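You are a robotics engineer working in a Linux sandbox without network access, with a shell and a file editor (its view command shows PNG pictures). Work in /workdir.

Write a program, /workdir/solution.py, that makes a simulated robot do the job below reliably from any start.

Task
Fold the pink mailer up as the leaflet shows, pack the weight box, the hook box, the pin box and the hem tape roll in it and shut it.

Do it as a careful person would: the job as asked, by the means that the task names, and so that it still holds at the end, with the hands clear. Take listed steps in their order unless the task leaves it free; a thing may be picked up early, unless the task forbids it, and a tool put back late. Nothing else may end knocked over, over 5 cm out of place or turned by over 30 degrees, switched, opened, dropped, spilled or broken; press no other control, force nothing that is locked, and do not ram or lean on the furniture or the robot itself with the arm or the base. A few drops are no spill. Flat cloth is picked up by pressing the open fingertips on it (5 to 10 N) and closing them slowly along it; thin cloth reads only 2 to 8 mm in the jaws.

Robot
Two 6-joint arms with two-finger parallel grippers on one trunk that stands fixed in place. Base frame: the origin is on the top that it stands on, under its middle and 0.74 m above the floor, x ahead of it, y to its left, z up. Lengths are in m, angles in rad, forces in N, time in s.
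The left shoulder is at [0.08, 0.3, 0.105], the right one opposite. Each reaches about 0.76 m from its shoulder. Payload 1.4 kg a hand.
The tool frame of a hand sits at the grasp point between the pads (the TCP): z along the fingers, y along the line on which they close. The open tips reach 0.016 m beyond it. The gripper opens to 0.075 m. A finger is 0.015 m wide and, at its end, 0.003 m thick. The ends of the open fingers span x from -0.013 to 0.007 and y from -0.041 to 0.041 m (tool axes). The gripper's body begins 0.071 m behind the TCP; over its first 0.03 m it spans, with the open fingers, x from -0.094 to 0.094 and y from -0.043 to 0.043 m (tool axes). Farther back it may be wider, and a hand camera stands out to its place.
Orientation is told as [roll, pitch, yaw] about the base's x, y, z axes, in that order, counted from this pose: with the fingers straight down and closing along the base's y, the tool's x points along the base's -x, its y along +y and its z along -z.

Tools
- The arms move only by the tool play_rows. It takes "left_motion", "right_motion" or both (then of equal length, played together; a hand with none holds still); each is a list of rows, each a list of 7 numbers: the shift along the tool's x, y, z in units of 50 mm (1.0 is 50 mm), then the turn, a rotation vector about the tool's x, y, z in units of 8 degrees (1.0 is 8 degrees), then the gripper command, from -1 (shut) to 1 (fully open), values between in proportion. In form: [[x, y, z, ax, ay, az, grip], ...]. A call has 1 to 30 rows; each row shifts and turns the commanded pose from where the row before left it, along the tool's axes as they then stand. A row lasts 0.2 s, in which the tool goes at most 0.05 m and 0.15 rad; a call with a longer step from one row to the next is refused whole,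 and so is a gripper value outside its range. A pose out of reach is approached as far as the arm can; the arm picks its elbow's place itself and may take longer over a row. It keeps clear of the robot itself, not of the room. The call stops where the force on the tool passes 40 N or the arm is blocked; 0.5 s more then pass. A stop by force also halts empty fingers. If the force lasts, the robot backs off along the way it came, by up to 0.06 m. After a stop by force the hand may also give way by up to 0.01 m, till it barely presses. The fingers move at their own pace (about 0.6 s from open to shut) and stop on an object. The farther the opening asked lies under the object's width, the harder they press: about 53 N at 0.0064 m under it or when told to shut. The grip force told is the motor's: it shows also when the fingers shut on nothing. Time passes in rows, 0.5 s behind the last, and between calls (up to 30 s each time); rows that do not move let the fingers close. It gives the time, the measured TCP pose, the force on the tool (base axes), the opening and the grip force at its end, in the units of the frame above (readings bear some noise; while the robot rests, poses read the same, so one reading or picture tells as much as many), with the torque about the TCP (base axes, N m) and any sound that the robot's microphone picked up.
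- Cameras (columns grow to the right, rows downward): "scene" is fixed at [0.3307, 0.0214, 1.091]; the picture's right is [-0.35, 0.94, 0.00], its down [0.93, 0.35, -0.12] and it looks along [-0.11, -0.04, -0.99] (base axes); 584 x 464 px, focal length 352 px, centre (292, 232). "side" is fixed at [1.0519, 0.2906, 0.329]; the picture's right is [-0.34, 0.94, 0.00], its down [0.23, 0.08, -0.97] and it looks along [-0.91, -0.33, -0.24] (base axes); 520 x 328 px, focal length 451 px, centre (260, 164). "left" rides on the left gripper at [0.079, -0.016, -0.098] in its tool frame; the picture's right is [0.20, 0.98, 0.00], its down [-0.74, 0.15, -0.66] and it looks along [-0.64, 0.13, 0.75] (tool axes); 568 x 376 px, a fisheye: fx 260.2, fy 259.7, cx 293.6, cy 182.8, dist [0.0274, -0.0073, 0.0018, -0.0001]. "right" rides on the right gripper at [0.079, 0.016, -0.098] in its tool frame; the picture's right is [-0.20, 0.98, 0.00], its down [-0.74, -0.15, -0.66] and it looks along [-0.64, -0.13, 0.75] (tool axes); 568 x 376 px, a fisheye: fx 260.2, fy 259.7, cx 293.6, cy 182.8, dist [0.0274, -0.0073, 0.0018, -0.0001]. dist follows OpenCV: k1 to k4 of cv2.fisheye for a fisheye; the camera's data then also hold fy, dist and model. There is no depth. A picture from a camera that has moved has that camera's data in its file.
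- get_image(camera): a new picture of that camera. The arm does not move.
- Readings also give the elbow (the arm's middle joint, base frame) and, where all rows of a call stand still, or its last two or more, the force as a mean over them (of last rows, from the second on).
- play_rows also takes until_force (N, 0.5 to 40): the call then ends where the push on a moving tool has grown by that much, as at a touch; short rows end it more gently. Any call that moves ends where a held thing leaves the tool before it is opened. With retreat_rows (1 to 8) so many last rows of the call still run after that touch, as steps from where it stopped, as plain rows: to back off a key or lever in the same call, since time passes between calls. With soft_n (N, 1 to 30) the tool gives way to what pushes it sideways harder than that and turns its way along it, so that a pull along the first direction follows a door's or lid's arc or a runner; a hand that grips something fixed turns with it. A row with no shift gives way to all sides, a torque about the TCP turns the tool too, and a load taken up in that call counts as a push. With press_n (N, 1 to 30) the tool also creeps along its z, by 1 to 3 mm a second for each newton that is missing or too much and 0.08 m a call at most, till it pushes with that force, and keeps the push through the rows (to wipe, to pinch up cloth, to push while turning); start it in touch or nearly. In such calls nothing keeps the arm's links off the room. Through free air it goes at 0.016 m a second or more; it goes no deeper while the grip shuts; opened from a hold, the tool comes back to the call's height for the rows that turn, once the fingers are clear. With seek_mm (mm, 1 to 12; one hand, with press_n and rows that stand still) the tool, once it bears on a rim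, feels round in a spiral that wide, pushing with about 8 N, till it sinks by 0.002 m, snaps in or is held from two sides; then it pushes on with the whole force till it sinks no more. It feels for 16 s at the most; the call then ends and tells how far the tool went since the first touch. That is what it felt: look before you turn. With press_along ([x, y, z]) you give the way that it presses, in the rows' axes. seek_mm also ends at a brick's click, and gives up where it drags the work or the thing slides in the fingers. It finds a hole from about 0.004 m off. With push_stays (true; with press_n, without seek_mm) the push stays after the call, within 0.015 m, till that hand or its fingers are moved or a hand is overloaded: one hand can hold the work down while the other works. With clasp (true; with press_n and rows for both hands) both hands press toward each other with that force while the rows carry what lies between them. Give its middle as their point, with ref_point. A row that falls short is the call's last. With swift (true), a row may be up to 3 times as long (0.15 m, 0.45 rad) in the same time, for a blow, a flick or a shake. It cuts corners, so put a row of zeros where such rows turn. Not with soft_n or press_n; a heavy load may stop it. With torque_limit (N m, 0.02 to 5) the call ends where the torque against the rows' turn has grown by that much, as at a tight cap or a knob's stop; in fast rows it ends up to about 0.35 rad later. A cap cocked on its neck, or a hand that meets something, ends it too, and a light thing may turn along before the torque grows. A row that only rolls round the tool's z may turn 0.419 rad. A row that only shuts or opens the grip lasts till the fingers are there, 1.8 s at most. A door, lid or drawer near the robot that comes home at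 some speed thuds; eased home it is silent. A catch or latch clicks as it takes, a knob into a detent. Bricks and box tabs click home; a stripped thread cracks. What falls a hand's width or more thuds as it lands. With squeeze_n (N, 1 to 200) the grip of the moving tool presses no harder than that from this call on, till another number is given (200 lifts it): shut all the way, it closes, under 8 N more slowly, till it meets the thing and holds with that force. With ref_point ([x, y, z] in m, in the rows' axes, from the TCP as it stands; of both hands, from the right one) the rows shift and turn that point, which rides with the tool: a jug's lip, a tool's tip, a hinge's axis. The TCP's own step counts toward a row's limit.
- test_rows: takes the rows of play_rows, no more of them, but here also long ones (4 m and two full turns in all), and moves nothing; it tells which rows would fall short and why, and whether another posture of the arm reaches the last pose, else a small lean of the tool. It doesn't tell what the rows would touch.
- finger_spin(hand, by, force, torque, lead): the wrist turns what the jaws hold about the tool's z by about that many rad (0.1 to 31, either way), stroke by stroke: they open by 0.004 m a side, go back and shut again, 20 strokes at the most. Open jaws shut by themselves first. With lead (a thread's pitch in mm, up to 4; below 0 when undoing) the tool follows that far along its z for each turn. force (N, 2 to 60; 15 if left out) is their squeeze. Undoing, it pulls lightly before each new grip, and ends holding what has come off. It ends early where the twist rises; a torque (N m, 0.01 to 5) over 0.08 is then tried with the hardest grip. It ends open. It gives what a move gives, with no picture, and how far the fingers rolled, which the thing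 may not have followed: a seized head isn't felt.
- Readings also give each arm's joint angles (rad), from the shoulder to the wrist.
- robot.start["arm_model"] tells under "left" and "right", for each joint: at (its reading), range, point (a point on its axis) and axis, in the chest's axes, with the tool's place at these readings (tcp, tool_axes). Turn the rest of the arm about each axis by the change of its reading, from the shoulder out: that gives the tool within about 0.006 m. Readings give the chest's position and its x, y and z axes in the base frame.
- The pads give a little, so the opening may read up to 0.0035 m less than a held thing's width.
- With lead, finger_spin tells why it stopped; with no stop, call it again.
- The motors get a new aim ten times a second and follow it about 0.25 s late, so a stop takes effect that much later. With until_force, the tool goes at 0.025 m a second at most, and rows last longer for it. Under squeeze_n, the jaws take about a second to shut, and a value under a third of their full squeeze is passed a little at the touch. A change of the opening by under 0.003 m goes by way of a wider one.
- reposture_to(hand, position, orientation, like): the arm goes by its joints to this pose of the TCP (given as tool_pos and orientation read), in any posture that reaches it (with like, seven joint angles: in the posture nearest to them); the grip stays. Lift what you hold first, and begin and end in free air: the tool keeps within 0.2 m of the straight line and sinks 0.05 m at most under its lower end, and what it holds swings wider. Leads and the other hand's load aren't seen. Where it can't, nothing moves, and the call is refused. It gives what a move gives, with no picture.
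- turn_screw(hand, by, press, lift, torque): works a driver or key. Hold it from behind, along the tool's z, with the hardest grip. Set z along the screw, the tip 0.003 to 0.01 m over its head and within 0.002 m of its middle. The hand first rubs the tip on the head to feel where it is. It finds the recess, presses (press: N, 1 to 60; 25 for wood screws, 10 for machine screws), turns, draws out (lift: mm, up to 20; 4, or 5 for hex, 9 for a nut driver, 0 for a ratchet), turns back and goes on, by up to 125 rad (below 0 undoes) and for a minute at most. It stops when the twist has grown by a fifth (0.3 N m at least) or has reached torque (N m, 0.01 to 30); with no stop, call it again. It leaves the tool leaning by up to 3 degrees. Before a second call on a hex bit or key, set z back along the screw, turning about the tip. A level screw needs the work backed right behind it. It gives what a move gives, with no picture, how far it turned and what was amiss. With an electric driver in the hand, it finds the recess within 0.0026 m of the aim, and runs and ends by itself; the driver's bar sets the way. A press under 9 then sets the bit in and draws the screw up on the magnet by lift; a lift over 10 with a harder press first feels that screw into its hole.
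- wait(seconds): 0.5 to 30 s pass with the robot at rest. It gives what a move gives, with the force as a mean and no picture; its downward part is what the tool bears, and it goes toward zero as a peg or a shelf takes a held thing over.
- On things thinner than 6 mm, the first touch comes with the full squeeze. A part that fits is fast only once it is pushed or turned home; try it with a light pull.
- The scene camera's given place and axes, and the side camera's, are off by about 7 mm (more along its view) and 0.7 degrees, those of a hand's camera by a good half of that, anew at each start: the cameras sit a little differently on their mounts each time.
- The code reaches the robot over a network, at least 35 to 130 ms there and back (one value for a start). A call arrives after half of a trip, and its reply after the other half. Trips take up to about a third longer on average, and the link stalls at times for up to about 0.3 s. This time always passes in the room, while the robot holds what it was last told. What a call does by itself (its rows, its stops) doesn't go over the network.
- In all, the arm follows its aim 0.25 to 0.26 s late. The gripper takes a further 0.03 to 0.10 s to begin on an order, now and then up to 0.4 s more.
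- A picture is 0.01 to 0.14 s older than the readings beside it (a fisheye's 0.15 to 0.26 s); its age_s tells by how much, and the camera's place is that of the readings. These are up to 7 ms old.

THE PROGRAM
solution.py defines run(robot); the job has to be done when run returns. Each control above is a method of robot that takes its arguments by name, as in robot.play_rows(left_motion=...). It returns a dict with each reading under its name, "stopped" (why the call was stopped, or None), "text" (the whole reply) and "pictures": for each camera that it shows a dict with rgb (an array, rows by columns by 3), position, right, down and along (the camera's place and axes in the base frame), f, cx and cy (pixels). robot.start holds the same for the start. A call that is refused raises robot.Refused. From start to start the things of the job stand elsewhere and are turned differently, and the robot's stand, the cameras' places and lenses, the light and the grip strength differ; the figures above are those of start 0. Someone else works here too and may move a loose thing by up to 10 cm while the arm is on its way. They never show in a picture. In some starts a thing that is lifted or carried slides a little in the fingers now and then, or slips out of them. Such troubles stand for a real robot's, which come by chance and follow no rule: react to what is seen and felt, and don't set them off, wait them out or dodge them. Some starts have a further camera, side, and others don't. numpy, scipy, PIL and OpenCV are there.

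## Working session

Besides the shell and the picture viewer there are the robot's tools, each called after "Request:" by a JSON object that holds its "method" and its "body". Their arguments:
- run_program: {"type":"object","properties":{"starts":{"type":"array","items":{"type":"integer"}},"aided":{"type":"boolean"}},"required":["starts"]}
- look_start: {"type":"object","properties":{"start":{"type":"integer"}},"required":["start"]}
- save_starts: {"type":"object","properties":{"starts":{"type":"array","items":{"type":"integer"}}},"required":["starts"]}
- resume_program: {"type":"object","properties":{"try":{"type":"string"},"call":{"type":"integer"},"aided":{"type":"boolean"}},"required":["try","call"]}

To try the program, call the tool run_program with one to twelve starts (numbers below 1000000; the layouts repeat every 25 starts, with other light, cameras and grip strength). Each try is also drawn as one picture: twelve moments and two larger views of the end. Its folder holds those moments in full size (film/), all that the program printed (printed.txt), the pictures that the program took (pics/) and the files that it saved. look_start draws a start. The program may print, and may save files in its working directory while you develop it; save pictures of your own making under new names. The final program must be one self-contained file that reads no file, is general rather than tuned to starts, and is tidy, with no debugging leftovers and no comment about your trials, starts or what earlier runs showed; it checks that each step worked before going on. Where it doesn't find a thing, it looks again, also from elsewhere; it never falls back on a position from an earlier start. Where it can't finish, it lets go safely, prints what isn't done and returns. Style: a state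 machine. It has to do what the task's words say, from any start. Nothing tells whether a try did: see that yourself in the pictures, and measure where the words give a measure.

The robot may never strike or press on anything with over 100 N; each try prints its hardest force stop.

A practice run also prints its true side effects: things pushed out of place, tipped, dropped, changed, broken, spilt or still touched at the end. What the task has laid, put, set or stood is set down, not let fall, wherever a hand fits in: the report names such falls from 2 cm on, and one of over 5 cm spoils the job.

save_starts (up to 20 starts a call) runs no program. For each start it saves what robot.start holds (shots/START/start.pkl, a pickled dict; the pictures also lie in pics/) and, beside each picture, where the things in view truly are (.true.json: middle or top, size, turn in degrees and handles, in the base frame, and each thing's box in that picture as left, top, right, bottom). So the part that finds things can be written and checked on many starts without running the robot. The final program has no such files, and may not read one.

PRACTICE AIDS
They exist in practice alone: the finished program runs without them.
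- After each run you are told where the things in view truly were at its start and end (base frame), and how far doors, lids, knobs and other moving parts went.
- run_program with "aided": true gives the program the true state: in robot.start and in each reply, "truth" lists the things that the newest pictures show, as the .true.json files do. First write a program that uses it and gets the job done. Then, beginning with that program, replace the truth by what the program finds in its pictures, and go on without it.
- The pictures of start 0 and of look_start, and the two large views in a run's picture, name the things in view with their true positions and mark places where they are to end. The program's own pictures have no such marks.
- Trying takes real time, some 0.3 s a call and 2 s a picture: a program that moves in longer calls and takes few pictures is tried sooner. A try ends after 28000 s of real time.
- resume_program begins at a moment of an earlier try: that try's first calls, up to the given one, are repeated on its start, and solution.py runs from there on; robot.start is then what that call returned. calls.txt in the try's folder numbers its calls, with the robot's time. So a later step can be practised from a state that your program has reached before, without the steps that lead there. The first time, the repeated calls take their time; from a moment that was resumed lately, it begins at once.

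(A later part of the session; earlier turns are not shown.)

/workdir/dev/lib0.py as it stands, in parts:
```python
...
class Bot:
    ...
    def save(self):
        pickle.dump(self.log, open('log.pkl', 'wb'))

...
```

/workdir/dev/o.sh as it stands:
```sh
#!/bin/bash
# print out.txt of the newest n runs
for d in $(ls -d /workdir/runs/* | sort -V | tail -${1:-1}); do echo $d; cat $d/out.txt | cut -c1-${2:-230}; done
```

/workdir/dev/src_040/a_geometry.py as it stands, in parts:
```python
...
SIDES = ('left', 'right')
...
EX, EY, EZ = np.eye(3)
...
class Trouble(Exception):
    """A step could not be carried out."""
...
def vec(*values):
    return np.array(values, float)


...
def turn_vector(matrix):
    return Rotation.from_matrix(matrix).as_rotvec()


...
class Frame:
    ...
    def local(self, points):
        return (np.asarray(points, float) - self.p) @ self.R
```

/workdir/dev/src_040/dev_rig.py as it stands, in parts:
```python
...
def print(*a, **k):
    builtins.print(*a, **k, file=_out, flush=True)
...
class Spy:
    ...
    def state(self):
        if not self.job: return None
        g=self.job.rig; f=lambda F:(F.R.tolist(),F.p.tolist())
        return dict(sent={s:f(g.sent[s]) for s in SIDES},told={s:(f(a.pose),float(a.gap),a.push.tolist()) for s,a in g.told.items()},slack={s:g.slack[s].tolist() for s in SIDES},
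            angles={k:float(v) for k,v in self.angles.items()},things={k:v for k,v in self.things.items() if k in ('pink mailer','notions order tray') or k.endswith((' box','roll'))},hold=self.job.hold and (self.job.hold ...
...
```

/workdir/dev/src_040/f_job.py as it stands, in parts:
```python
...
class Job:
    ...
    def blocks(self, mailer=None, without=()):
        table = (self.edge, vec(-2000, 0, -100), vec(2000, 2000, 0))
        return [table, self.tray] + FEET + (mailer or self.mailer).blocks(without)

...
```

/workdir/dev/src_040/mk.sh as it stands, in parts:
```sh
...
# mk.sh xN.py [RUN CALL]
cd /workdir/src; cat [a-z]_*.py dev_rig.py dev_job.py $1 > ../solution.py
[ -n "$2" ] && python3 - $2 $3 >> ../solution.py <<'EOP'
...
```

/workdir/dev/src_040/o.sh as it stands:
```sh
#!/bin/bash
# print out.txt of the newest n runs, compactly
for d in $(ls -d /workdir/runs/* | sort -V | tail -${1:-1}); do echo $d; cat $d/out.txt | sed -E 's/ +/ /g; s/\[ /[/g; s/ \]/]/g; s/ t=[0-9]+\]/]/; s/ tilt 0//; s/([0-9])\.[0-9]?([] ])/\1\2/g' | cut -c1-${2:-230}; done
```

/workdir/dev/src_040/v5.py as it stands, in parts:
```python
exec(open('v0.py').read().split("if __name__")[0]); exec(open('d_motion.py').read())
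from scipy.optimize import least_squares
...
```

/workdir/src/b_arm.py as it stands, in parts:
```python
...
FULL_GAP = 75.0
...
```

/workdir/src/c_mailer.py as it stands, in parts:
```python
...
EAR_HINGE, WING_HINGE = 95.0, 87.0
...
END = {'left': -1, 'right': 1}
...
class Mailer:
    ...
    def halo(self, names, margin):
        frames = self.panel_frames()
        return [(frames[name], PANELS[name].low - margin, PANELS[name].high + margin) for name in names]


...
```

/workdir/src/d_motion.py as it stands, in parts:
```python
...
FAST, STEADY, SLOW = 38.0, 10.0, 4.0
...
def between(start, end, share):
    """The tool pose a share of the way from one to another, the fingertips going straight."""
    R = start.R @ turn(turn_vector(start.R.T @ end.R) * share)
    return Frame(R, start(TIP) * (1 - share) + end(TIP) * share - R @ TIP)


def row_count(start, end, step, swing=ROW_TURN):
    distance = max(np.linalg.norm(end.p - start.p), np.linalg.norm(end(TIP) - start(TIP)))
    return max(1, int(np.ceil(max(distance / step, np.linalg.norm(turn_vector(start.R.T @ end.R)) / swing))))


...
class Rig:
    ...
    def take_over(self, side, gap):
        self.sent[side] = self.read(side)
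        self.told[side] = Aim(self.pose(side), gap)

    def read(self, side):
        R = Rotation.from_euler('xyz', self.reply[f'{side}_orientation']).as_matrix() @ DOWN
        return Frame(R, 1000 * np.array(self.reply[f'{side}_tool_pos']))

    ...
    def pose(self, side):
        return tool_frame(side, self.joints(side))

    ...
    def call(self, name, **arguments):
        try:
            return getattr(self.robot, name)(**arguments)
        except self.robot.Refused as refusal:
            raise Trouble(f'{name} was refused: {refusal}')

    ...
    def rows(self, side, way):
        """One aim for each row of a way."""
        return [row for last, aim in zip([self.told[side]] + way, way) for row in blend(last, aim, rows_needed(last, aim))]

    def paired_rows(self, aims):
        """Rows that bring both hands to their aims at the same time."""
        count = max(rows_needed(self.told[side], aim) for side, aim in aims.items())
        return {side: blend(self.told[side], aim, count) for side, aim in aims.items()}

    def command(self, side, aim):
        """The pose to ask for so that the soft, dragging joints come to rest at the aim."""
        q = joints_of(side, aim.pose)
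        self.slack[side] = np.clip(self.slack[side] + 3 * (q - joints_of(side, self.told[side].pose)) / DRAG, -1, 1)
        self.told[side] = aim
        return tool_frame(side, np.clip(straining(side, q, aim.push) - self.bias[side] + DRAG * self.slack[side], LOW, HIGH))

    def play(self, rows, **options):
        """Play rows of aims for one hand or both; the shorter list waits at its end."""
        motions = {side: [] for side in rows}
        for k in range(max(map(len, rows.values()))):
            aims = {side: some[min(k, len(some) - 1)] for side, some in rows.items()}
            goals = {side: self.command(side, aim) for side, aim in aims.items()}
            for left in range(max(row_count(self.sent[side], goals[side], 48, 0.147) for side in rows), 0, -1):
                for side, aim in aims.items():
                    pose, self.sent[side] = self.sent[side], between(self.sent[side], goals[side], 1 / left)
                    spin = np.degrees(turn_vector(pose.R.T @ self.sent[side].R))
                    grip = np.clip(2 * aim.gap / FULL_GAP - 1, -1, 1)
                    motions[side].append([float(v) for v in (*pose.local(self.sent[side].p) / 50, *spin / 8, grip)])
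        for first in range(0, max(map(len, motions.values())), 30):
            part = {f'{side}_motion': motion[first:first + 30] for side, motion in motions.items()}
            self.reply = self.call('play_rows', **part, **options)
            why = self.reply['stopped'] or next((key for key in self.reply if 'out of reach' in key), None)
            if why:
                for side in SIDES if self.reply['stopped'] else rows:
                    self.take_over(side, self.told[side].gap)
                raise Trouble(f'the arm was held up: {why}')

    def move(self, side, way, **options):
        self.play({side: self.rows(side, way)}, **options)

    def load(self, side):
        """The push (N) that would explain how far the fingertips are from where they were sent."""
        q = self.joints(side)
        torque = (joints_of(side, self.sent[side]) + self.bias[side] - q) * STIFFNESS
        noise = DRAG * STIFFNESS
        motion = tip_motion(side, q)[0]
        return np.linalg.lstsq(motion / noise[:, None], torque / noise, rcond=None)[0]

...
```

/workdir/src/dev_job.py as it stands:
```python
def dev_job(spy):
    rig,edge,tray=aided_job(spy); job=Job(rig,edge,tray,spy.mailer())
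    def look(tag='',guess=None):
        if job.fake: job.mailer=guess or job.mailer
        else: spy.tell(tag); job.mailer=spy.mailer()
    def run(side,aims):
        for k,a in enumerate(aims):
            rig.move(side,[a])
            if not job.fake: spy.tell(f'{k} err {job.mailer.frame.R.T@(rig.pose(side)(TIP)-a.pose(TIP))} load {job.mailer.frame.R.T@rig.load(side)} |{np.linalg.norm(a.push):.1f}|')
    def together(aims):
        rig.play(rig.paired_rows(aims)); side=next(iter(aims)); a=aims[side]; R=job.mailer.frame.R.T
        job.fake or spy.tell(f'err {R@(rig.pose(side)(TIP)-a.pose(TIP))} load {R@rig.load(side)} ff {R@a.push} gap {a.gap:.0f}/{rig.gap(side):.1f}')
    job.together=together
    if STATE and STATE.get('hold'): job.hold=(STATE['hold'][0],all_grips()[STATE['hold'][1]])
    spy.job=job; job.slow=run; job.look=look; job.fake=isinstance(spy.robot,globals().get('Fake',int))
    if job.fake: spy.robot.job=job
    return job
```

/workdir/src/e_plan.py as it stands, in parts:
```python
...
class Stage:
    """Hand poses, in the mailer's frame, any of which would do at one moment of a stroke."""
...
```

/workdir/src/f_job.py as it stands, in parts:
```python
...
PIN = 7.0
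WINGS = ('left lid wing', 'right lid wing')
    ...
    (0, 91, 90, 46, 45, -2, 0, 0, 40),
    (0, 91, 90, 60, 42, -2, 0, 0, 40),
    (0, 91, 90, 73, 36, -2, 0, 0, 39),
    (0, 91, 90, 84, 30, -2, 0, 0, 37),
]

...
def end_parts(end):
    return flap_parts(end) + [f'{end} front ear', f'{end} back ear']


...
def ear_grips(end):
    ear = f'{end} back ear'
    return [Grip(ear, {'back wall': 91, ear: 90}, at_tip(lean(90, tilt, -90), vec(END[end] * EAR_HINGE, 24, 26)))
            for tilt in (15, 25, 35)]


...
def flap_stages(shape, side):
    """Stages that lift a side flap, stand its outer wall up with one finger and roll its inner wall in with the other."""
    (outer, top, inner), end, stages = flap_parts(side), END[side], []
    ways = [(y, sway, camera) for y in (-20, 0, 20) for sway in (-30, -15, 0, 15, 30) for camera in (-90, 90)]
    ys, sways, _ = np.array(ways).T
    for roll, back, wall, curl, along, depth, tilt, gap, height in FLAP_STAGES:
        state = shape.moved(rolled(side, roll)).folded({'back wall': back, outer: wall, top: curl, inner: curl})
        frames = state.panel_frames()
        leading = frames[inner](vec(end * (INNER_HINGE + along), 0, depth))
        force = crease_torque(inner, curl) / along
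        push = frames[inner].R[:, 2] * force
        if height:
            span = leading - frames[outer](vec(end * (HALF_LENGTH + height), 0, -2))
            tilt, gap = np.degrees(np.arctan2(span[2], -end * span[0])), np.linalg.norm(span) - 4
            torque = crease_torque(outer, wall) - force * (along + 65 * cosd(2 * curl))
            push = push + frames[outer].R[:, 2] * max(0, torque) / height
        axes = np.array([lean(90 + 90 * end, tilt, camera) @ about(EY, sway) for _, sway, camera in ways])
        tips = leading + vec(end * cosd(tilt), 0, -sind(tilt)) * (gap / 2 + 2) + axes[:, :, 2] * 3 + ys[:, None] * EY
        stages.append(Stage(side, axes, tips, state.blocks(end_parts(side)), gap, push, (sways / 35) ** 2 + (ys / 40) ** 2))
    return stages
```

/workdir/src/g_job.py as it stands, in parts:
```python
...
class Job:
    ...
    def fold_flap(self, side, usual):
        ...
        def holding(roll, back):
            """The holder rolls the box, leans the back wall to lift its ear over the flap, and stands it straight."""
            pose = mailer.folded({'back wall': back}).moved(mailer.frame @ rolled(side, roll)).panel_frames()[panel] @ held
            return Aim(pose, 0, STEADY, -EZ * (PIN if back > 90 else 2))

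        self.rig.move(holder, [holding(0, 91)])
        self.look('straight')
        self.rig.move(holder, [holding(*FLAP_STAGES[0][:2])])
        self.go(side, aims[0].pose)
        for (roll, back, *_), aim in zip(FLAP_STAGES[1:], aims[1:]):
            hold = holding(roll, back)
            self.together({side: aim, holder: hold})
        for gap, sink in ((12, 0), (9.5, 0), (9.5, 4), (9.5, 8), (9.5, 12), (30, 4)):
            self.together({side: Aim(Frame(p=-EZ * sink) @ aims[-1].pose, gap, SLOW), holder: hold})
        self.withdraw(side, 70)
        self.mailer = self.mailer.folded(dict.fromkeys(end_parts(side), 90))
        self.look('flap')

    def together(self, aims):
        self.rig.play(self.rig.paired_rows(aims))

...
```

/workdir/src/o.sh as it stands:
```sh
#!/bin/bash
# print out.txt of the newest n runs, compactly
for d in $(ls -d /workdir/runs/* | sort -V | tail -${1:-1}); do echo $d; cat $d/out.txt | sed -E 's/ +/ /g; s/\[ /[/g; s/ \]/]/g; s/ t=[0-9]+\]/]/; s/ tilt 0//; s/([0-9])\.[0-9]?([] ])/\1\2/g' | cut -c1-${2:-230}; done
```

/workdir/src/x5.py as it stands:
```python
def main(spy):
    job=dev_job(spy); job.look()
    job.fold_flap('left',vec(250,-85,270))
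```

```bash
cd /workdir/src; python3 - <<'E'
s=open('f_job.py').read()
s=s.replace("for y in (-20, 0, 20) for sway in (-30, -15, 0, 15, 30) for camera","for y in (-12, 0, 12) for sway in (-36, -24, -12, 0, 12, 24, 36) for camera")
s=s.replace("state.blocks(end_parts(side)), gap, push, (sways / 35) ** 2 + (ys / 40) ** 2))","blocks, gap, push, (sways / 35) ** 2 + ((ys - 12) / 8) ** 2))")
s=s.replace("        stages.append(Stage(side, axes, tips, blocks","        blocks = state.blocks(end_parts(side)) + state.halo(WINGS + ('lid',), 15)\n        stages.append(Stage(side, axes, tips, blocks")
s=s.replace("vec(END[end] * EAR_HINGE, 24, 26)","vec(END[end] * EAR_HINGE, 20, 26)")
open('f_job.py','w').write(s)
s=open('g_job.py').read()
s=s.replace("(PIN if back > 90 else 2)","(PIN if back > 90 else 4)")
open('g_job.py','w').write(s)
E
./mk.sh x5.py 044_start4 71; OMP_NUM_THREADS=1 python3 fake.py 044_start4:71 2>&1 | cut -c1-220 | uniq
```

```text
   station 61 38 [250. -65.] 255 work 28 hold 0
   way 1
   legs 0.0 [('right', '16>165 c1', [50.0, -67.0, 36.0], 2)]
   legs 1.0 [('right', '35>90 c-90', [95.0, 20.0, 26.0], 1)]
   gap 0.0
   stroke left 28 0 0 0 0 0 0 0 0 3 1 1 1 56>-90 c174 | 58>-90 c175 | 38>-64 c177 | 38>-32 c174 | 36>-16 c165 | 36>-17 c166
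044_start4:71 robot time 282 cpu 1.8
```

Request:
{"method": "resume_program", "body": {"try": "044_start4", "call": 71, "aided": true}}

```text
start 4: the program ran to its end; ended at 284 s after 27 calls; force stops 0; side effects: hem mailer right back ear is still touched; picture: runs/047_start4/film.png
truly, at the start (base frame, m): pink mailer middle [0.233, 0.035, 0.002], turned 45.0 degrees; weight box middle [0.544, 0.328, 0.014], turned -137.0 degrees; pink mailer inside top [0.231, 0.038, 0.003], turned 45.0 degrees; hook box middle [0.465, 0.264, 0.015], turned -144.0 degrees; pin box middle [0.593, 0.267, 0.014], turned -139.0 degrees; hem tape roll middle [0.514, 0.202, 0.015], turned -141.0 degrees; pink mailer right inner wall middle [0.376, 0.178, 0.002], turned to 0.0 degrees (shut 90.0, open 0.0); notions order tray middle [0.529, 0.265, 0.005], turned -141.0 degrees; pink mailer right wall top middle [0.351, 0.153, 0.002], turned to 0.0 degrees (shut 90.0, open 0.0); pink mailer right back ear middle [0.253, 0.19, 0.002], turned to 0.0 degrees (shut 90.0, open 0.0); pink mailer right outer wall middle [0.326, 0.128, 0.002], turned to 0.0 degrees (shut 90.0, open 0.0); pink mailer right lid wing middle [0.176, 0.25, 0.002], turned to 0.0 degrees (shut 90.0, open 0.0); pink mailer right front ear middle [0.388, 0.055, 0.002], turned to -0.0 degrees (shut 90.0, open 0.0); pink mailer left front ear middle [0.213, -0.119, 0.002], turned to -0.0 degrees (shut 90.0, open 0.0); pink mailer front wall middle [0.301, -0.033, 0.002], turned to 0.0 degrees (shut 90.0, open 0.0); pink mailer back wall middle [0.165, 0.104, 0.002], turned to -0.0 degrees (shut 90.0, open 0.0)
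truly, at the end (base frame, m): pink mailer middle [0.228, -0.08, 0.002], turned -92.0 degrees; weight box middle [0.544, 0.328, 0.014], turned -137.0 degrees; pink mailer inside top [0.232, -0.08, 0.003], turned -92.0 degrees; hook box middle [0.465, 0.264, 0.015], turned -144.0 degrees; pin box middle [0.593, 0.267, 0.014], turned -139.0 degrees; hem tape roll middle [0.514, 0.202, 0.015], turned -141.0 degrees; pink mailer right back ear middle [0.26, -0.174, 0.032], turned to 95.1 degrees (shut 90.0, open 0.0); pink mailer left inner wall middle [0.232, 0.032, 0.076], turned to 53.2 degrees (shut 90.0, open 0.0); pink mailer right front ear middle [0.187, -0.174, 0.035], turned to 89.2 degrees (shut 90.0, open 0.0); pink mailer left wall top middle [0.233, 0.059, 0.055], turned to 43.2 degrees (shut 90.0, open 0.0); pink mailer right outer wall middle [0.224, -0.211, 0.002], turned to 0.5 degrees (shut 90.0, open 0.0); pink mailer left outer wall middle [0.232, 0.039, 0.027], turned to 50.2 degrees (shut 90.0, open 0.0); pink mailer left back ear middle [0.266, 0.014, 0.032], turned to 88.2 degrees (shut 90.0, open 0.0); pink mailer left lid wing middle [0.316, 0.028, 0.126], turned to -0.4 degrees (shut 90.0, open 0.0); pink mailer left front ear middle [0.193, 0.02, 0.036], turned to 82.5 degrees (shut 90.0, open 0.0); pink mailer right wall top middle [0.223, -0.247, 0.002], turned to -0.0 degrees (shut 90.0, open 0.0)
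truly, parts that move: pink mailer right inner wall turns from 90 (shut) to 0 (open) degrees: 0 at the start, 0 to 0 on the way, -0 at the end; pink mailer right wall top turns from 90 (shut) to 0 (open) degrees: 0 at the start, 0 to 0 on the way, -0 at the end; pink mailer right back ear turns from 90 (shut) to 0 (open) degrees: 0 at the start, 0 to 95.1 on the way, 95.1 at the end; pink mailer right outer wall turns from 90 (shut) to 0 (open) degrees: 0 at the start, 0 to 10.2 on the way, 0.5 at the end; pink mailer right lid wing turns from 90 (shut) to 0 (open) degrees: 0 at the start, 0 to 0.3 on the way, 0.3 at the end; pink mailer right front ear turns from 90 (shut) to 0 (open) degrees: -0 at the start, -0 to 89.5 on the way, 89.2 at the end; pink mailer left front ear turns from 90 (shut) to 0 (open) degrees: -0 at the start, -0 to 90.7 on the way, 82.5 at the end; pink mailer front wall turns from 90 (shut) to 0 (open) degrees: 0 at the start, 0 to 85.9 on the way, 85.9 at the end
```

```bash
cd /workdir/src; ./o.sh 1 | tail -20 | cut -c1-170
```

```text
 stroke left 28 0 0 0 0 0 0 0 0 3 1 1 1 56>-90 c174 | 58>-90 c175 | 38>-64 c177 | 38>-32 c174 | 36>-16 c165 | 36>-17 c166
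 [78] straight [251, -63, 4] -106 tilt 1 fw=86 bw=92 lid=-20 lbe=79 rfe=89 rbe=80
 [81] err [0 -1 1] load [-0 0 0] ff [0 0 0] gap 0/0 [249, -65, 19] -105 tilt 10 fw=86 bw=91 rfe=89 rbe=80 row=10
 [82] err [-0 -1 -0] load [1 1 -0] ff [0 0 0] gap 0/0 [249, -65, 19] -105 tilt 10 bw=91 rfe=89 rbe=80 row=10
 [83] err [-2 -0 -1] load [2 1 -0] ff [0 0 0] gap 0/0 [251, -64, 10] -105 tilt 7 bw=80 low=7 lwt=4 liw=3 rfe=89 rbe=81
 [84] err [-1 -1 -0] load [2 0 -0] ff [0 0 0] gap 0/0 [247, -67, 8] -103 tilt 5 bw=77 low=29 lwt=10 liw=9 rfe=89 rbe=84
 [85] err [0 -2 0] load [2 1 -1] ff [1 0 -0] gap 20/20 [244, -68, 6] -102 tilt 3 lfe=85 lbe=79 low=60 lwt=7 liw=6 rfe=89 rbe=85
 [86] err [-0 -2 1] load [4 1 -2] ff [1 0 -1] gap 58/58 [235, -73, 8] -97 tilt 4 lfe=87 lbe=84 low=71 lwt=5 liw=4 rfe=89 rbe=89
 [87] err [-0 -2 0] load [4 1 -2] ff [1 0 -1] gap 61/60 [235, -75, 5] -97 tilt 2 lfe=90 lbe=90 low=90 lwt=6 liw=4 rfe=89 rbe=89
 [88] err [-5 4 2] load [3 0 -3] ff [1 0 -1] gap 59/58 [231, -85, 2] -94 lfe=91 lbe=91 low=90 lwt=63 liw=9 rfe=89 rbe=95
 [89] err [16 2 12] load [0 1 -5] ff [1 0 -1] gap 45/45 [231, -85, 2] -94 lfe=90 lbe=90 low=90 lwt=71 liw=28 rfe=89 rbe=95
 [90] err [18 4 14] load [0 2 -5] ff [2 0 -1] gap 29/27 [231, -85, 2] -94 lfe=90 lbe=90 low=90 lwt=74 liw=57 rfe=89 rbe=95
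 [91] err [18 4 15] load [2 3 -6] ff [3 0 -0] gap 16/17 [232, -85, 2] -94 lfe=90 lbe=90 low=90 lwt=76 liw=81 rfe=89 rbe=95
 [92] err [15 5 15] load [-0 2 -4] ff [0 0 0] gap 12/13 [232, -85, 2] -94 lfe=90 lbe=90 low=90 lwt=76 liw=92 rfe=89 rbe=95
 [93] err [12 8 15] load [-0 1 -3] ff [0 0 0] gap 10/12 [233, -83, 2] -95 lfe=90 lbe=90 low=89 lwt=76 liw=94 rfe=89 rbe=93
 [94] err [12 8 18] load [0 4 -8] ff [0 0 0] gap 10/12 [234, -82, 2] -95 lfe=90 lbe=90 low=89 lwt=76 liw=94 rfe=89 rbe=93
 [95] err [12 8 22] load [1 5 -10] ff [0 0 0] gap 10/12 [234, -82, 2] -95 lfe=90 lbe=90 low=89 lwt=76 liw=94 rfe=89 rbe=93
 [96] err [12 8 26] load [1 6 -12] ff [0 0 0] gap 10/12 [234, -82, 2] -95 lfe=90 lbe=90 low=89 lwt=76 liw=94 rfe=89 rbe=93
 [97] err [10 7 13] load [-1 -0 -1] ff [0 0 0] gap 30/30 [234, -80, 2] -96 lfe=89 lbe=90 low=88 lwt=68 liw=82 rfe=89 rbe=92
 [98] flap [228, -80, 2] -92 lfe=82 lbe=88 low=50 lwt=43 liw=53 rfe=89 rbe=95
```

```bash
cd /workdir/src; python3 - <<'E'
s=open('f_job.py').read()
s=s.replace('''    (0, 91, 90, 60, 42, -2, 0, 0, 40),
    (0, 91, 90, 73, 36, -2, 0, 0, 39),
    (0, 91, 90, 84, 30, -2, 0, 0, 37),
''','''    (0, 91, 90, 60, 45, -2, 0, 0, 32),
    (0, 91, 90, 73, 45, -2, 0, 0, 24),
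    (0, 91, 90, 82, 48, -2, 0, 0, 18),
''')
open('f_job.py','w').write(s)
s=open('g_job.py').read()
s=s.replace("for gap, sink in ((12, 0), (9.5, 0), (9.5, 4), (9.5, 8), (9.5, 12), (30, 4)):","for gap, sink in ((16, 0), (12, 0), (9.5, 0), (9.5, -4), (8, -4), (8, 4), (8, 10), (8, 16), (30, 4)):")
s=s.replace("holder: hold})\n        self.withdraw","holder: hold})\n            if gap in (12, 30): self.rig.call('get_image', camera=side); self.rig.call('get_image', camera=holder)\n        self.withdraw")
open('g_job.py','w').write(s)
E
./mk.sh x5.py 044_start4 71; OMP_NUM_THREADS=1 python3 fake.py 044_start4:71 2>&1 | cut -c1-220 | uniq
```

```text
   station 61 36 [250. -65.] 255 work 26 hold 0
   way 1
   legs 0.0 [('right', '16>165 c1', [50.0, -67.0, 36.0], 2)]
   legs 1.0 [('right', '35>90 c-90', [95.0, 20.0, 26.0], 1)]
   gap 0.0
   stroke left 26 0 0 0 0 0 0 0 0 3 1 1 1 56>-90 c174 | 58>-90 c175 | 38>-64 c177 | 40>-39 c178 | 38>-31 c173 | 37>-24 c170
044_start4:71 robot time 286 cpu 2.0
```

Request:
{"method": "resume_program", "body": {"try": "044_start4", "call": 71, "aided": true}}

```text
start 4: the program crashed; ended at 277 s after 20 calls; force stops 0; side effects: hem mailer right back ear is still touched; hem mailer left side is still touched; hem mailer left inner is still touched; picture: runs/048_start4/film.png
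truly, at the start (base frame, m): pink mailer middle [0.233, 0.035, 0.002], turned 45.0 degrees; weight box middle [0.544, 0.328, 0.014], turned -137.0 degrees; pink mailer inside top [0.231, 0.038, 0.003], turned 45.0 degrees; hook box middle [0.465, 0.264, 0.015], turned -144.0 degrees; pin box middle [0.593, 0.267, 0.014], turned -139.0 degrees; hem tape roll middle [0.514, 0.202, 0.015], turned -141.0 degrees; pink mailer right inner wall middle [0.376, 0.178, 0.002], turned to 0.0 degrees (shut 90.0, open 0.0); notions order tray middle [0.529, 0.265, 0.005], turned -141.0 degrees; pink mailer right wall top middle [0.351, 0.153, 0.002], turned to 0.0 degrees (shut 90.0, open 0.0); pink mailer right back ear middle [0.253, 0.19, 0.002], turned to 0.0 degrees (shut 90.0, open 0.0); pink mailer right outer wall middle [0.326, 0.128, 0.002], turned to 0.0 degrees (shut 90.0, open 0.0); pink mailer right lid wing middle [0.176, 0.25, 0.002], turned to 0.0 degrees (shut 90.0, open 0.0); pink mailer right front ear middle [0.388, 0.055, 0.002], turned to -0.0 degrees (shut 90.0, open 0.0); pink mailer left front ear middle [0.213, -0.119, 0.002], turned to -0.0 degrees (shut 90.0, open 0.0); pink mailer front wall middle [0.301, -0.033, 0.002], turned to 0.0 degrees (shut 90.0, open 0.0); pink mailer back wall middle [0.165, 0.104, 0.002], turned to -0.0 degrees (shut 90.0, open 0.0)
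truly, at the end (base frame, m): pink mailer middle [0.239, -0.087, 0.002], turned -98.0 degrees; weight box middle [0.544, 0.328, 0.014], turned -137.0 degrees; pink mailer inside top [0.243, -0.087, 0.003], turned -98.0 degrees; hook box middle [0.465, 0.264, 0.015], turned -144.0 degrees; pin box middle [0.593, 0.267, 0.014], turned -139.0 degrees; hem tape roll middle [0.514, 0.202, 0.015], turned -141.0 degrees; pink mailer right back ear middle [0.259, -0.185, 0.032], turned to 91.6 degrees (shut 90.0, open 0.0); pink mailer left back ear middle [0.287, 0.002, 0.032], turned to 89.5 degrees (shut 90.0, open 0.0); pink mailer left wall top middle [0.253, 0.01, 0.068], turned to 75.6 degrees (shut 90.0, open 0.0); pink mailer left inner wall middle [0.249, -0.016, 0.047], turned to 59.8 degrees (shut 90.0, open 0.0); pink mailer left outer wall middle [0.253, 0.012, 0.034], turned to 87.9 degrees (shut 90.0, open 0.0); pink mailer right front ear middle [0.187, -0.175, 0.036], turned to 89.2 degrees (shut 90.0, open 0.0); pink mailer right outer wall middle [0.219, -0.216, 0.002], turned to 0.3 degrees (shut 90.0, open 0.0); pink mailer left lid wing middle [0.339, 0.011, 0.126], turned to -1.3 degrees (shut 90.0, open 0.0); pink mailer left front ear middle [0.215, 0.013, 0.035], turned to 89.2 degrees (shut 90.0, open 0.0); pink mailer right wall top middle [0.214, -0.252, 0.002], turned to 0.0 degrees (shut 90.0, open 0.0)
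truly, parts that move: pink mailer right inner wall turns from 90 (shut) to 0 (open) degrees: 0 at the start, 0 to 0 on the way, -0 at the end; pink mailer right wall top turns from 90 (shut) to 0 (open) degrees: 0 at the start, 0 to 0 on the way, 0 at the end; pink mailer right back ear turns from 90 (shut) to 0 (open) degrees: 0 at the start, 0 to 95 on the way, 91.6 at the end; pink mailer right outer wall turns from 90 (shut) to 0 (open) degrees: 0 at the start, 0 to 9.8 on the way, 0.3 at the end; pink mailer right lid wing turns from 90 (shut) to 0 (open) degrees: 0 at the start, 0 to 0.3 on the way, 0.3 at the end; pink mailer right front ear turns from 90 (shut) to 0 (open) degrees: -0 at the start, -0 to 89.5 on the way, 89.2 at the end; pink mailer left front ear turns from 90 (shut) to 0 (open) degrees: -0 at the start, -0 to 90.2 on the way, 89.2 at the end; pink mailer front wall turns from 90 (shut) to 0 (open) degrees: 0 at the start, 0 to 85.7 on the way, 85.7 at the end
Traceback (most recent call last):
  File "solution.py", line 1182, in run
    main(spy)
    ~~~~^^^^^
  File "solution.py", line 1205, in main
    job.fold_flap('left',vec(250,-85,270))
    ~~~~~~~~~~~~~^^^^^^^^^^^^^^^^^^^^^^^^^
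  File "solution.py", line 1110, in fold_flap
    self.together({side: aim, holder: hold})
    ~~~~~~~~~~~~~^^^^^^^^^^^^^^^^^^^^^^^^^^^
  File "solution.py", line 1196, in together
    rig.play(rig.paired_rows(aims)); side=next(iter(aims)); a=aims[side]; R=job.mailer.frame.R.T
    ~~~~~~~~^^^^^^^^^^^^^^^^^^^^^^^
  File "solution.py", line 487, in play
    raise Trouble(f'the arm was held up: {why}')
<run_path>.Trouble: the arm was held up: stopped in row 2 (left hand): the held thing left the tool; the commanded pose is now the measured one
```

```bash
cd /workdir/src; ./o.sh 1 | tail -16 | cut -c1-170; ls ../runs/048_start4/pics
```

```text
 [74] let go [249, -65, 2] -105 fw=86 bw=60 lfe=81 lbe=79 rfe=90 rbe=81
 gap 2.2
 [77] gripped [249, -65, 2] -105 fw=86 bw=60 lid=-20 lbe=79 rfe=90 rbe=81
 stroke left 26 0 0 0 0 0 0 0 0 3 1 1 1 56>-90 c174 | 58>-90 c175 | 38>-64 c177 | 40>-39 c178 | 38>-31 c173 | 37>-24 c170
 [78] straight [250, -65, 4] -105 tilt 1 fw=86 bw=92 lid=-20 lbe=79 rfe=90 rbe=80
 [81] err [0 -0 0] load [-0 0 0] ff [0 0 0] gap 0/0 [248, -66, 18] -104 tilt 10 fw=86 bw=91 rfe=89 rbe=81 row=10
 [82] err [-0 -0 -0] load [1 1 -0] ff [0 0 0] gap 0/0 [248, -66, 18] -104 tilt 10 bw=91 rfe=89 rbe=81 row=10
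 [83] err [-2 -0 -2] load [2 1 -0] ff [0 -0 0] gap 0/0 [249, -66, 9] -104 tilt 7 bw=79 low=7 lwt=4 liw=3 rfe=89 rbe=82
 [84] err [-3 -1 -1] load [3 0 -1] ff [0 -0 0] gap 0/0 [247, -70, 7] -103 tilt 5 bw=77 low=29 lwt=11 liw=10 rfe=89 rbe=84
 [85] err [0 -2 0] load [3 1 -1] ff [1 0 -0] gap 20/20 [244, -71, 5] -102 tilt 2 lfe=85 lbe=79 low=60 lwt=8 liw=7 rfe=89 rbe=85
 [86] err [-1 -2 1] load [5 1 -3] ff [1 -0 -1] gap 58/58 [233, -76, 6] -96 tilt 3 bw=75 lbe=83 low=70 lwt=5 liw=4 rfe=89 rbe=90
 [87] err [-0 -2 0] load [4 1 -2] ff [1 0 -1] gap 61/61 [233, -77, 6] -96 tilt 3 lfe=90 lbe=90 low=90 lwt=5 liw=4 rfe=89 rbe=90
 [88] err [-5 6 4] load [4 0 -4] ff [1 0 -1] gap 59/58 [231, -87, 2] -94 lfe=90 lbe=90 low=90 lwt=60 liw=8 rfe=89 rbe=95
 [89] err [14 5 14] load [2 2 -7] ff [2 -0 -1] gap 49/49 [231, -87, 2] -94 lfe=90 lbe=90 low=90 lwt=70 liw=29 llw=-2 rfe=89 rbe=95
 [90] err [14 15 22] load [3 -0 -4] ff [4 -0 -1] gap 35/36 [236, -87, 2] -97 lfe=90 lbe=90 low=89 lwt=71 liw=53 llw=7 rfe=89 rbe=92
 ! 91 stopped in row 2 (left hand): the held thing left the tool; the commanded pose is now the measured one ['stopped in row 2 (left hand): the held thing left the tool;ls: cannot access '../runs/048_start4/pics': No such file or directory
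```

```bash
cd /workdir/src
python3 - <<'E'
s=open('f_job.py').read()
s=s.replace('''    (0, 91, 90, 60, 45, -2, 0, 0, 32),
    (0, 91, 90, 73, 45, -2, 0, 0, 24),
    (0, 91, 90, 82, 48, -2, 0, 0, 18),
''','''    (0, 90, 90, 60, 43, -2, 0, 0, 37),
    (0, 89, 90, 73, 40, -2, 0, 0, 33),
    (0, 88, 90, 82, 40, -2, 0, 0, 27),
''')
s=s.replace("max(0, torque) / height","max(0, torque) / (height if wall < 90 else 62)")
open('f_job.py','w').write(s)
s=open('d_motion.py').read()
a=s.index("    def play(self, rows, **options):"); b=s.index("    def move(self, side, way")
s=s[:a]+'''    def play(self, rows, loose=False, **options):
        """Play rows of aims for one hand or both; the shorter list waits at its end.

        With `loose`, card that slides out from between the fingers is no reason to give up.
        """
        motions = {side: [] for side in rows}
        for k in range(max(map(len, rows.values()))):
            aims = {side: some[min(k, len(some) - 1)] for side, some in rows.items()}
            goals = {side: self.command(side, aim) for side, aim in aims.items()}
            for left in range(max(row_count(self.sent[side], goals[side], 48, 0.147) for side in rows), 0, -1):
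                for side, aim in aims.items():
                    pose, self.sent[side] = self.sent[side], between(self.sent[side], goals[side], 1 / left)
                    spin = np.degrees(turn_vector(pose.R.T @ self.sent[side].R))
                    grip = np.clip(2 * aim.gap / FULL_GAP - 1, -1, 1)
                    motions[side].append([float(v) for v in (*pose.local(self.sent[side].p) / 50, *spin / 8, grip)])
        for first in range(0, max(map(len, motions.values())), 30):
            part = {f'{side}_motion': motion[first:first + 30] for side, motion in motions.items()}
            self.reply = self.call('play_rows', **part, **options)
            why = self.reply['stopped'] or next((key for key in self.reply if 'out of reach' in key), None)
            if why:
                for side in SIDES if self.reply['stopped'] else rows:
                    self.take_over(side, self.told[side].gap)
                if loose and 'left the tool' in why:
                    return self.play(self.paired_rows({side: some[-1] for side, some in rows.items()}), loose, **options)
                raise Trouble(f'the arm was held up: {why}')

'''+s[b:]
open('d_motion.py','w').write(s)
s=open('g_job.py').read()
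s=s.replace("(PIN if back > 90 else 4)","(PIN if back > 90 else 4 if back < 80 else back - 87)")
s=s.replace("self.rig.play(self.rig.paired_rows(aims))","self.rig.play(self.rig.paired_rows(aims), True)")
open('g_job.py','w').write(s)
s=open('dev_job.py').read()
s=s.replace("rig.play(rig.paired_rows(aims));","rig.play(rig.paired_rows(aims),True);")
open('dev_job.py','w').write(s)
E
./mk.sh x5.py 044_start4 71; OMP_NUM_THREADS=1 python3 fake.py 044_start4:71 2>&1 | cut -c1-220 | uniq; grep -o "stopped in row 2 (left hand)[^']*" ../runs/048_start4/out.txt | head -3; python3 - <<'E'
import pickle
L=pickle.load(open('/workdir/runs/048_start4/log.pkl','rb'))
print(L[-1]['r']['text'][:700])
E
```

```text
   station 61 37 [250. -65.] 255 work 26 hold 0
   way 1
   legs 0.0 [('right', '16>165 c1', [50.0, -67.0, 36.0], 2)]
   legs 1.0 [('right', '35>90 c-90', [95.0, 20.0, 26.0], 1)]
   gap 0.0
   stroke left 26 0 0 0 0 0 0 0 0 3 1 1 1 56>-90 c174 | 58>-90 c175 | 38>-64 c177 | 39>-35 c176 | 36>-22 c168 | 36>-21 c168
044_start4:71 robot time 285 cpu 1.7
stopped in row 2 (left hand): the held thing left the tool; the commanded pose is now the measured one [
stopped in row 2 (left hand): the held thing left the tool; the commanded pose is now the measured one
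t: 277.0
left_tool_pos: [0.2969, 0.0037, 0.0627]
left_orientation: [-0.222, -0.699, -0.12]
left_wrist_force: [0.2, -0.4, 1.5]
left_ft_torque: [-0.09, -0.02, 0.01]
left_finger_gap: 0.0236
left_gripper_force: 3.7
left_joint angles: [0.974, 0.021, 0.0, 2.178, 0.284, 1.906, 0.658]
left_elbow: [0.0741, 0.2788, 0.3689]
right_tool_pos: [0.2352, -0.1748, 0.0475]
right_orientation: [-0.016, -0.655, -0.133]
right_wrist_force: [0.5, -0.7, 1.2]
right_ft_torque: [0.41, 0.33, -0.05]
right_finger_gap: 0.0022
right_gripper_force: 53.7
right_joint angles: [0.894, -0.447, 0.0, 2.529, 0.696, 2.128, 0.927]
right_elbow: [0.001, -0.3729, 0.343]
left joints allow a turn about the tool's z of: [1.396, -1.396]
right
```

Request:
{"method": "resume_program", "body": {"try": "044_start4", "call": 71, "aided": true}}

```text
start 4: the program ran to its end; ended at 291 s after 36 calls; force stops 0; side effects: hem mailer right back ear is still touched; hem mailer left inner is still touched; picture: runs/049_start4/film.png
truly, at the start (base frame, m): pink mailer middle [0.233, 0.035, 0.002], turned 45.0 degrees; weight box middle [0.544, 0.328, 0.014], turned -137.0 degrees; pink mailer inside top [0.231, 0.038, 0.003], turned 45.0 degrees; hook box middle [0.465, 0.264, 0.015], turned -144.0 degrees; pin box middle [0.593, 0.267, 0.014], turned -139.0 degrees; hem tape roll middle [0.514, 0.202, 0.015], turned -141.0 degrees; pink mailer right inner wall middle [0.376, 0.178, 0.002], turned to 0.0 degrees (shut 90.0, open 0.0); notions order tray middle [0.529, 0.265, 0.005], turned -141.0 degrees; pink mailer right wall top middle [0.351, 0.153, 0.002], turned to 0.0 degrees (shut 90.0, open 0.0); pink mailer right back ear middle [0.253, 0.19, 0.002], turned to 0.0 degrees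 (shut 90.0, open 0.0); pink mailer right outer wall middle [0.326, 0.128, 0.002], turned to 0.0 degrees (shut 90.0, open 0.0); pink mailer right lid wing middle [0.176, 0.25, 0.002], turned to 0.0 degrees (shut 90.0, open 0.0); pink mailer right front ear middle [0.388, 0.055, 0.002], turned to -0.0 degrees (shut 90.0, open 0.0); pink mailer left front ear middle [0.213, -0.119, 0.002], turned to -0.0 degrees (shut 90.0, open 0.0); pink mailer front wall middle [0.301, -0.033, 0.002], turned to 0.0 degrees (shut 90.0, open 0.0); pink mailer back wall middle [0.165, 0.104, 0.002], turned to -0.0 degrees (shut 90.0, open 0.0)
truly, at the end (base frame, m): pink mailer middle [0.225, -0.069, 0.005], turned -90.0 degrees; weight box middle [0.544, 0.328, 0.014], turned -137.0 degrees; pink mailer inside top [0.229, -0.069, 0.007], turned -90.0 degrees; hook box middle [0.465, 0.264, 0.015], turned -144.0 degrees; pin box middle [0.593, 0.267, 0.014], turned -139.0 degrees; hem tape roll middle [0.514, 0.202, 0.015], turned -141.0 degrees; pink mailer left inner wall middle [0.225, 0.024, 0.08], turned to 41.9 degrees (shut 90.0, open 0.0); pink mailer right back ear middle [0.262, -0.163, 0.034], turned to 95.0 degrees (shut 90.0, open 0.0); pink mailer left wall top middle [0.225, 0.057, 0.069], turned to 61.3 degrees (shut 90.0, open 0.0); pink mailer right front ear middle [0.188, -0.166, 0.035], turned to 89.2 degrees (shut 90.0, open 0.0); pink mailer right outer wall middle [0.225, -0.2, 0.002], turned to 2.1 degrees (shut 90.0, open 0.0); pink mailer left outer wall middle [0.225, 0.044, 0.038], turned to 60.5 degrees (shut 90.0, open 0.0); pink mailer left back ear middle [0.262, 0.026, 0.041], turned to 86.7 degrees (shut 90.0, open 0.0); pink mailer left front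 ear middle [0.188, 0.026, 0.042], turned to 85.6 degrees (shut 90.0, open 0.0); pink mailer left lid wing middle [0.313, 0.037, 0.134], turned to 4.9 degrees (shut 90.0, open 0.0); pink mailer right wall top middle [0.225, -0.236, 0.002], turned to 0.0 degrees (shut 90.0, open 0.0)
truly, parts that move: pink mailer right inner wall turns from 90 (shut) to 0 (open) degrees: 0 at the start, 0 to 0 on the way, -0 at the end; pink mailer right wall top turns from 90 (shut) to 0 (open) degrees: 0 at the start, 0 to 0 on the way, 0 at the end; pink mailer right back ear turns from 90 (shut) to 0 (open) degrees: 0 at the start, 0 to 95 on the way, 95 at the end; pink mailer right outer wall turns from 90 (shut) to 0 (open) degrees: 0 at the start, 0 to 10.1 on the way, 2.1 at the end; pink mailer right lid wing turns from 90 (shut) to 0 (open) degrees: 0 at the start, 0 to 0.3 on the way, 0.3 at the end; pink mailer right front ear turns from 90 (shut) to 0 (open) degrees: -0 at the start, -0 to 89.5 on the way, 89.2 at the end; pink mailer left front ear turns from 90 (shut) to 0 (open) degrees: -0 at the start, -0 to 90.5 on the way, 85.6 at the end; pink mailer front wall turns from 90 (shut) to 0 (open) degrees: 0 at the start, 0 to 85.7 on the way, 85.7 at the end
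```

```bash
cd /workdir/src; ./o.sh 1 | tail -18 | cut -c1-150; ls ../runs/049_start4/pics
```

```text
 [86] err [-0 -2 1] load [4 1 -3] ff [1 -0 -1] gap 58/58 [236, -74, 7] -97 tilt 3 lfe=87 lbe=84 low=71 lwt=5 liw=5 rfe=89 rbe=90
 [87] err [-0 -1 0] load [4 0 -3] ff [1 0 -1] gap 61/60 [236, -75, 6] -97 tilt 3 lfe=90 lbe=90 low=90 lwt=8 liw=5 rfe=89 rbe=89
 [88] err [-7 4 1] load [3 0 -4] ff [1 0 -1] gap 59/58 [232, -83, 2] -94 lfe=90 lbe=90 low=90 lwt=67 liw=10 rfe=89 rbe=94
 [89] err [4 3 7] load [1 1 -4] ff [0 -0 -1] gap 46/46 [234, -83, 2] -94 lfe=90 lbe=90 low=90 lwt=92 liw=18 llw=2 rfe=89 rbe=94
 ! 90 stopped in row 2 (left hand): the held thing left the tool; the commanded pose is now the measured one ['stopped in row 2 (left hand): the held 
 [91] err [9 12 12] load [0 -0 -5] ff [0 0 -1] gap 32/31 [244, -77, 2] -99 lfe=89 lbe=90 low=88 lwt=96 liw=33 llw=5 rfe=89 rbe=89
 ! 92 stopped in row 1 (left hand): the held thing left the tool; the commanded pose is now the measured one ['stopped in row 1 (left hand): the held 
 [93] err [7 12 15] load [1 1 -7] ff [0 -0 -0] gap 21/20 [244, -75, 2] -100 lfe=90 lbe=90 low=89 lwt=98 liw=56 llw=5 rfe=89 rbe=88
 [94] err [5 13 14] load [1 1 -6] ff [0 0 0] gap 16/16 [244, -75, 2] -100 lfe=90 lbe=90 low=89 lwt=96 liw=65 llw=5 rfe=89 rbe=88
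 [95] err [5 13 14] load [1 1 -6] ff [0 0 0] gap 12/15 [244, -75, 2] -100 lfe=90 lbe=90 low=89 lwt=96 liw=66 llw=5 rfe=89 rbe=88
 [98] err [5 13 14] load [0 1 -6] ff [0 0 0] gap 10/15 [244, -75, 2] -100 lfe=90 lbe=90 low=89 lwt=95 liw=68 llw=5 rfe=89 rbe=88
 [99] err [5 12 11] load [-0 -2 -0] ff [0 0 0] gap 10/15 [243, -75, 2] -99 lfe=90 lbe=90 low=89 lwt=94 liw=69 llw=5 rfe=89 rbe=88
 [100] err [5 11 11] load [-0 -2 -0] ff [0 0 0] gap 8/15 [243, -75, 2] -99 lfe=90 lbe=90 low=89 lwt=93 liw=70 llw=5 rfe=89 rbe=88
 [101] err [4 12 18] load [2 3 -8] ff [0 0 0] gap 8/14 [243, -75, 2] -99 lfe=90 lbe=90 low=89 lwt=93 liw=71 llw=5 rfe=89 rbe=88
 [102] err [5 12 24] load [3 6 -12] ff [0 0 0] gap 8/14 [243, -75, 2] -99 lfe=90 lbe=90 low=89 lwt=92 liw=71 llw=5 rfe=89 rbe=88
 [103] err [5 12 30] load [4 8 -15] ff [0 0 0] gap 8/14 [243, -75, 2] -99 lfe=90 lbe=90 low=89 lwt=91 liw=72 llw=5 rfe=89 rbe=88
 [104] err [6 7 8] load [-0 -1 0] ff [0 0 0] gap 30/29 [242, -72, 2] -99 bw=89 lfe=89 lbe=90 low=89 lwt=92 liw=62 rfe=89 rbe=88
 [107] flap [225, -69, 5] -90 tilt 2 lfe=86 lbe=87 low=60 lwt=61 liw=42 llw=5 rfe=89 rbe=95 row=2
126_left.json
126_left.png
127_right.json
127_right.png
135_left.json
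135_left.png
136_right.json
136_right.png
```

```bash
cd /workdir/runs/049_start4/pics; python3 -c "
from PIL import Image
a=[Image.open(f) for f in ('135_left.png','136_right.png')]
m=Image.new('RGB',(1136,376)); m.paste(a[0],(0,0)); m.paste(a[1],(568,0)); m.save('/tmp/m.png')"
```

```text
(no output)
```

View /tmp/m.png

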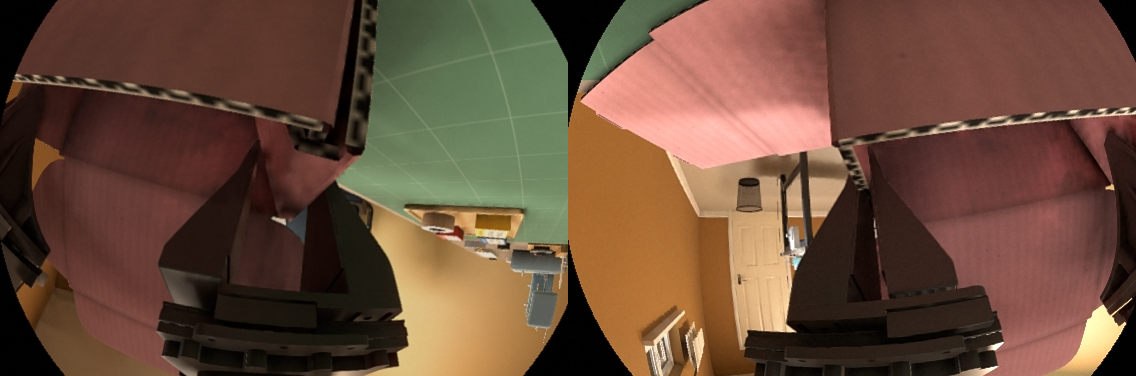

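```bash
cd /workdir/src
python3 - <<'E'
s=open('f_job.py').read()
s=s.replace('''    (0, 90, 90, 60, 43, -2, 0, 0, 37),
    (0, 89, 90, 73, 40, -2, 0, 0, 33),
    (0, 88, 90, 82, 40, -2, 0, 0, 27),
''','''    (0, 90, 90, 60, 45, -2, 0, 0, 42),
    (0, 89, 90, 71, 51, -2, 0, 0, 27),
    (0, 89, 90, 76, 60, -2, 0, 0, 14),
''')
s=s.replace("(height if wall < 90 else 62)\n","(height if wall < 90 else 62) - EZ * np.interp(curl, (46, 60), (0, 3.5))\n")
open('f_job.py','w').write(s)
s=open('g_job.py').read()
s=s.replace("((16, 0), (12, 0), (9.5, 0), (9.5, -4), (8, -4), (8, 4), (8, 10), (8, 16), (30, 4))","((28, 0), (20, 0), (14, 0), (10, 0), (6, 0), (0, 0), (9, 0), (12, 0), (15, 0), (30, 0))")
s=s.replace("gap, SLOW), holder: hold})","gap, SLOW, -EZ * 2), holder: hold})").replace("if gap in (12, 30):","if gap in (30,):")
open('g_job.py','w').write(s)
E
./mk.sh x5.py 044_start4 71; OMP_NUM_THREADS=1 python3 fake.py 044_start4:71 2>&1 | cut -c1-220 | uniq
```

```text
   station 61 39 [250. -65.] 255 work 29 hold 0
   way 1
   legs 0.0 [('right', '16>165 c1', [50.0, -67.0, 36.0], 2)]
   legs 1.0 [('right', '35>90 c-90', [95.0, 20.0, 26.0], 1)]
   gap 0.0
   stroke left 29 0 0 0 0 0 0 0 0 3 1 1 1 56>-90 c174 | 58>-90 c175 | 38>-64 c177 | 37>-26 c171 | 36>-19 c167 | 36>-18 c166
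044_start4:71 robot time 285 cpu 1.9
```

Request:
{"method": "resume_program", "body": {"try": "044_start4", "call": 71, "aided": true}}

```text
start 4: the program ran to its end; ended at 290 s after 33 calls; force stops 0; side effects: hem mailer right back ear is still touched; picture: runs/050_start4/film.png
truly, at the start (base frame, m): pink mailer middle [0.233, 0.035, 0.002], turned 45.0 degrees; weight box middle [0.544, 0.328, 0.014], turned -137.0 degrees; pink mailer inside top [0.231, 0.038, 0.003], turned 45.0 degrees; hook box middle [0.465, 0.264, 0.015], turned -144.0 degrees; pin box middle [0.593, 0.267, 0.014], turned -139.0 degrees; hem tape roll middle [0.514, 0.202, 0.015], turned -141.0 degrees; pink mailer right inner wall middle [0.376, 0.178, 0.002], turned to 0.0 degrees (shut 90.0, open 0.0); notions order tray middle [0.529, 0.265, 0.005], turned -141.0 degrees; pink mailer right wall top middle [0.351, 0.153, 0.002], turned to 0.0 degrees (shut 90.0, open 0.0); pink mailer right back ear middle [0.253, 0.19, 0.002], turned to 0.0 degrees (shut 90.0, open 0.0); pink mailer right outer wall middle [0.326, 0.128, 0.002], turned to 0.0 degrees (shut 90.0, open 0.0); pink mailer right lid wing middle [0.176, 0.25, 0.002], turned to 0.0 degrees (shut 90.0, open 0.0); pink mailer right front ear middle [0.388, 0.055, 0.002], turned to -0.0 degrees (shut 90.0, open 0.0); pink mailer left front ear middle [0.213, -0.119, 0.002], turned to -0.0 degrees (shut 90.0, open 0.0); pink mailer front wall middle [0.301, -0.033, 0.002], turned to 0.0 degrees (shut 90.0, open 0.0); pink mailer back wall middle [0.165, 0.104, 0.002], turned to -0.0 degrees (shut 90.0, open 0.0)
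truly, at the end (base frame, m): pink mailer middle [0.239, -0.069, 0.002], turned -99.0 degrees; weight box middle [0.544, 0.328, 0.014], turned -137.0 degrees; pink mailer inside top [0.243, -0.07, 0.003], turned -99.0 degrees; hook box middle [0.465, 0.264, 0.015], turned -144.0 degrees; pin box middle [0.593, 0.267, 0.014], turned -139.0 degrees; hem tape roll middle [0.514, 0.202, 0.015], turned -141.0 degrees; pink mailer right back ear middle [0.26, -0.17, 0.033], turned to 87.0 degrees (shut 90.0, open 0.0); pink mailer left wall top middle [0.253, 0.025, 0.068], turned to 74.8 degrees (shut 90.0, open 0.0); pink mailer right front ear middle [0.187, -0.158, 0.035], turned to 89.1 degrees (shut 90.0, open 0.0); pink mailer left inner wall middle [0.253, 0.021, 0.036], turned to 104.4 degrees (shut 90.0, open 0.0); pink mailer left front ear middle [0.216, 0.03, 0.035], turned to 89.6 degrees (shut 90.0, open 0.0); pink mailer right outer wall middle [0.219, -0.199, 0.002], turned to 0.4 degrees (shut 90.0, open 0.0); pink mailer left outer wall middle [0.254, 0.028, 0.034], turned to 89.8 degrees (shut 90.0, open 0.0); pink mailer right wall top middle [0.214, -0.234, 0.002], turned to -0.0 degrees (shut 90.0, open 0.0); pink mailer back wall middle [0.303, -0.079, 0.034], turned to 89.4 degrees (shut 90.0, open 0.0); pink mailer right lid wing middle [0.309, -0.192, 0.126], turned to 0.3 degrees (shut 90.0, open 0.0)
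truly, parts that move: pink mailer right inner wall turns from 90 (shut) to 0 (open) degrees: 0 at the start, 0 to 0 on the way, -0 at the end; pink mailer right wall top turns from 90 (shut) to 0 (open) degrees: 0 at the start, 0 to 0 on the way, -0 at the end; pink mailer right back ear turns from 90 (shut) to 0 (open) degrees: 0 at the start, 0 to 93.9 on the way, 87 at the end; pink mailer right outer wall turns from 90 (shut) to 0 (open) degrees: 0 at the start, 0 to 10.1 on the way, 0.4 at the end; pink mailer right lid wing turns from 90 (shut) to 0 (open) degrees: 0 at the start, 0 to 0.3 on the way, 0.3 at the end; pink mailer right front ear turns from 90 (shut) to 0 (open) degrees: -0 at the start, -0 to 89.5 on the way, 89.1 at the end; pink mailer left front ear turns from 90 (shut) to 0 (open) degrees: -0 at the start, -0 to 90.1 on the way, 89.6 at the end; pink mailer front wall turns from 90 (shut) to 0 (open) degrees: 0 at the start, 0 to 85.9 on the way, 85.9 at the end
```

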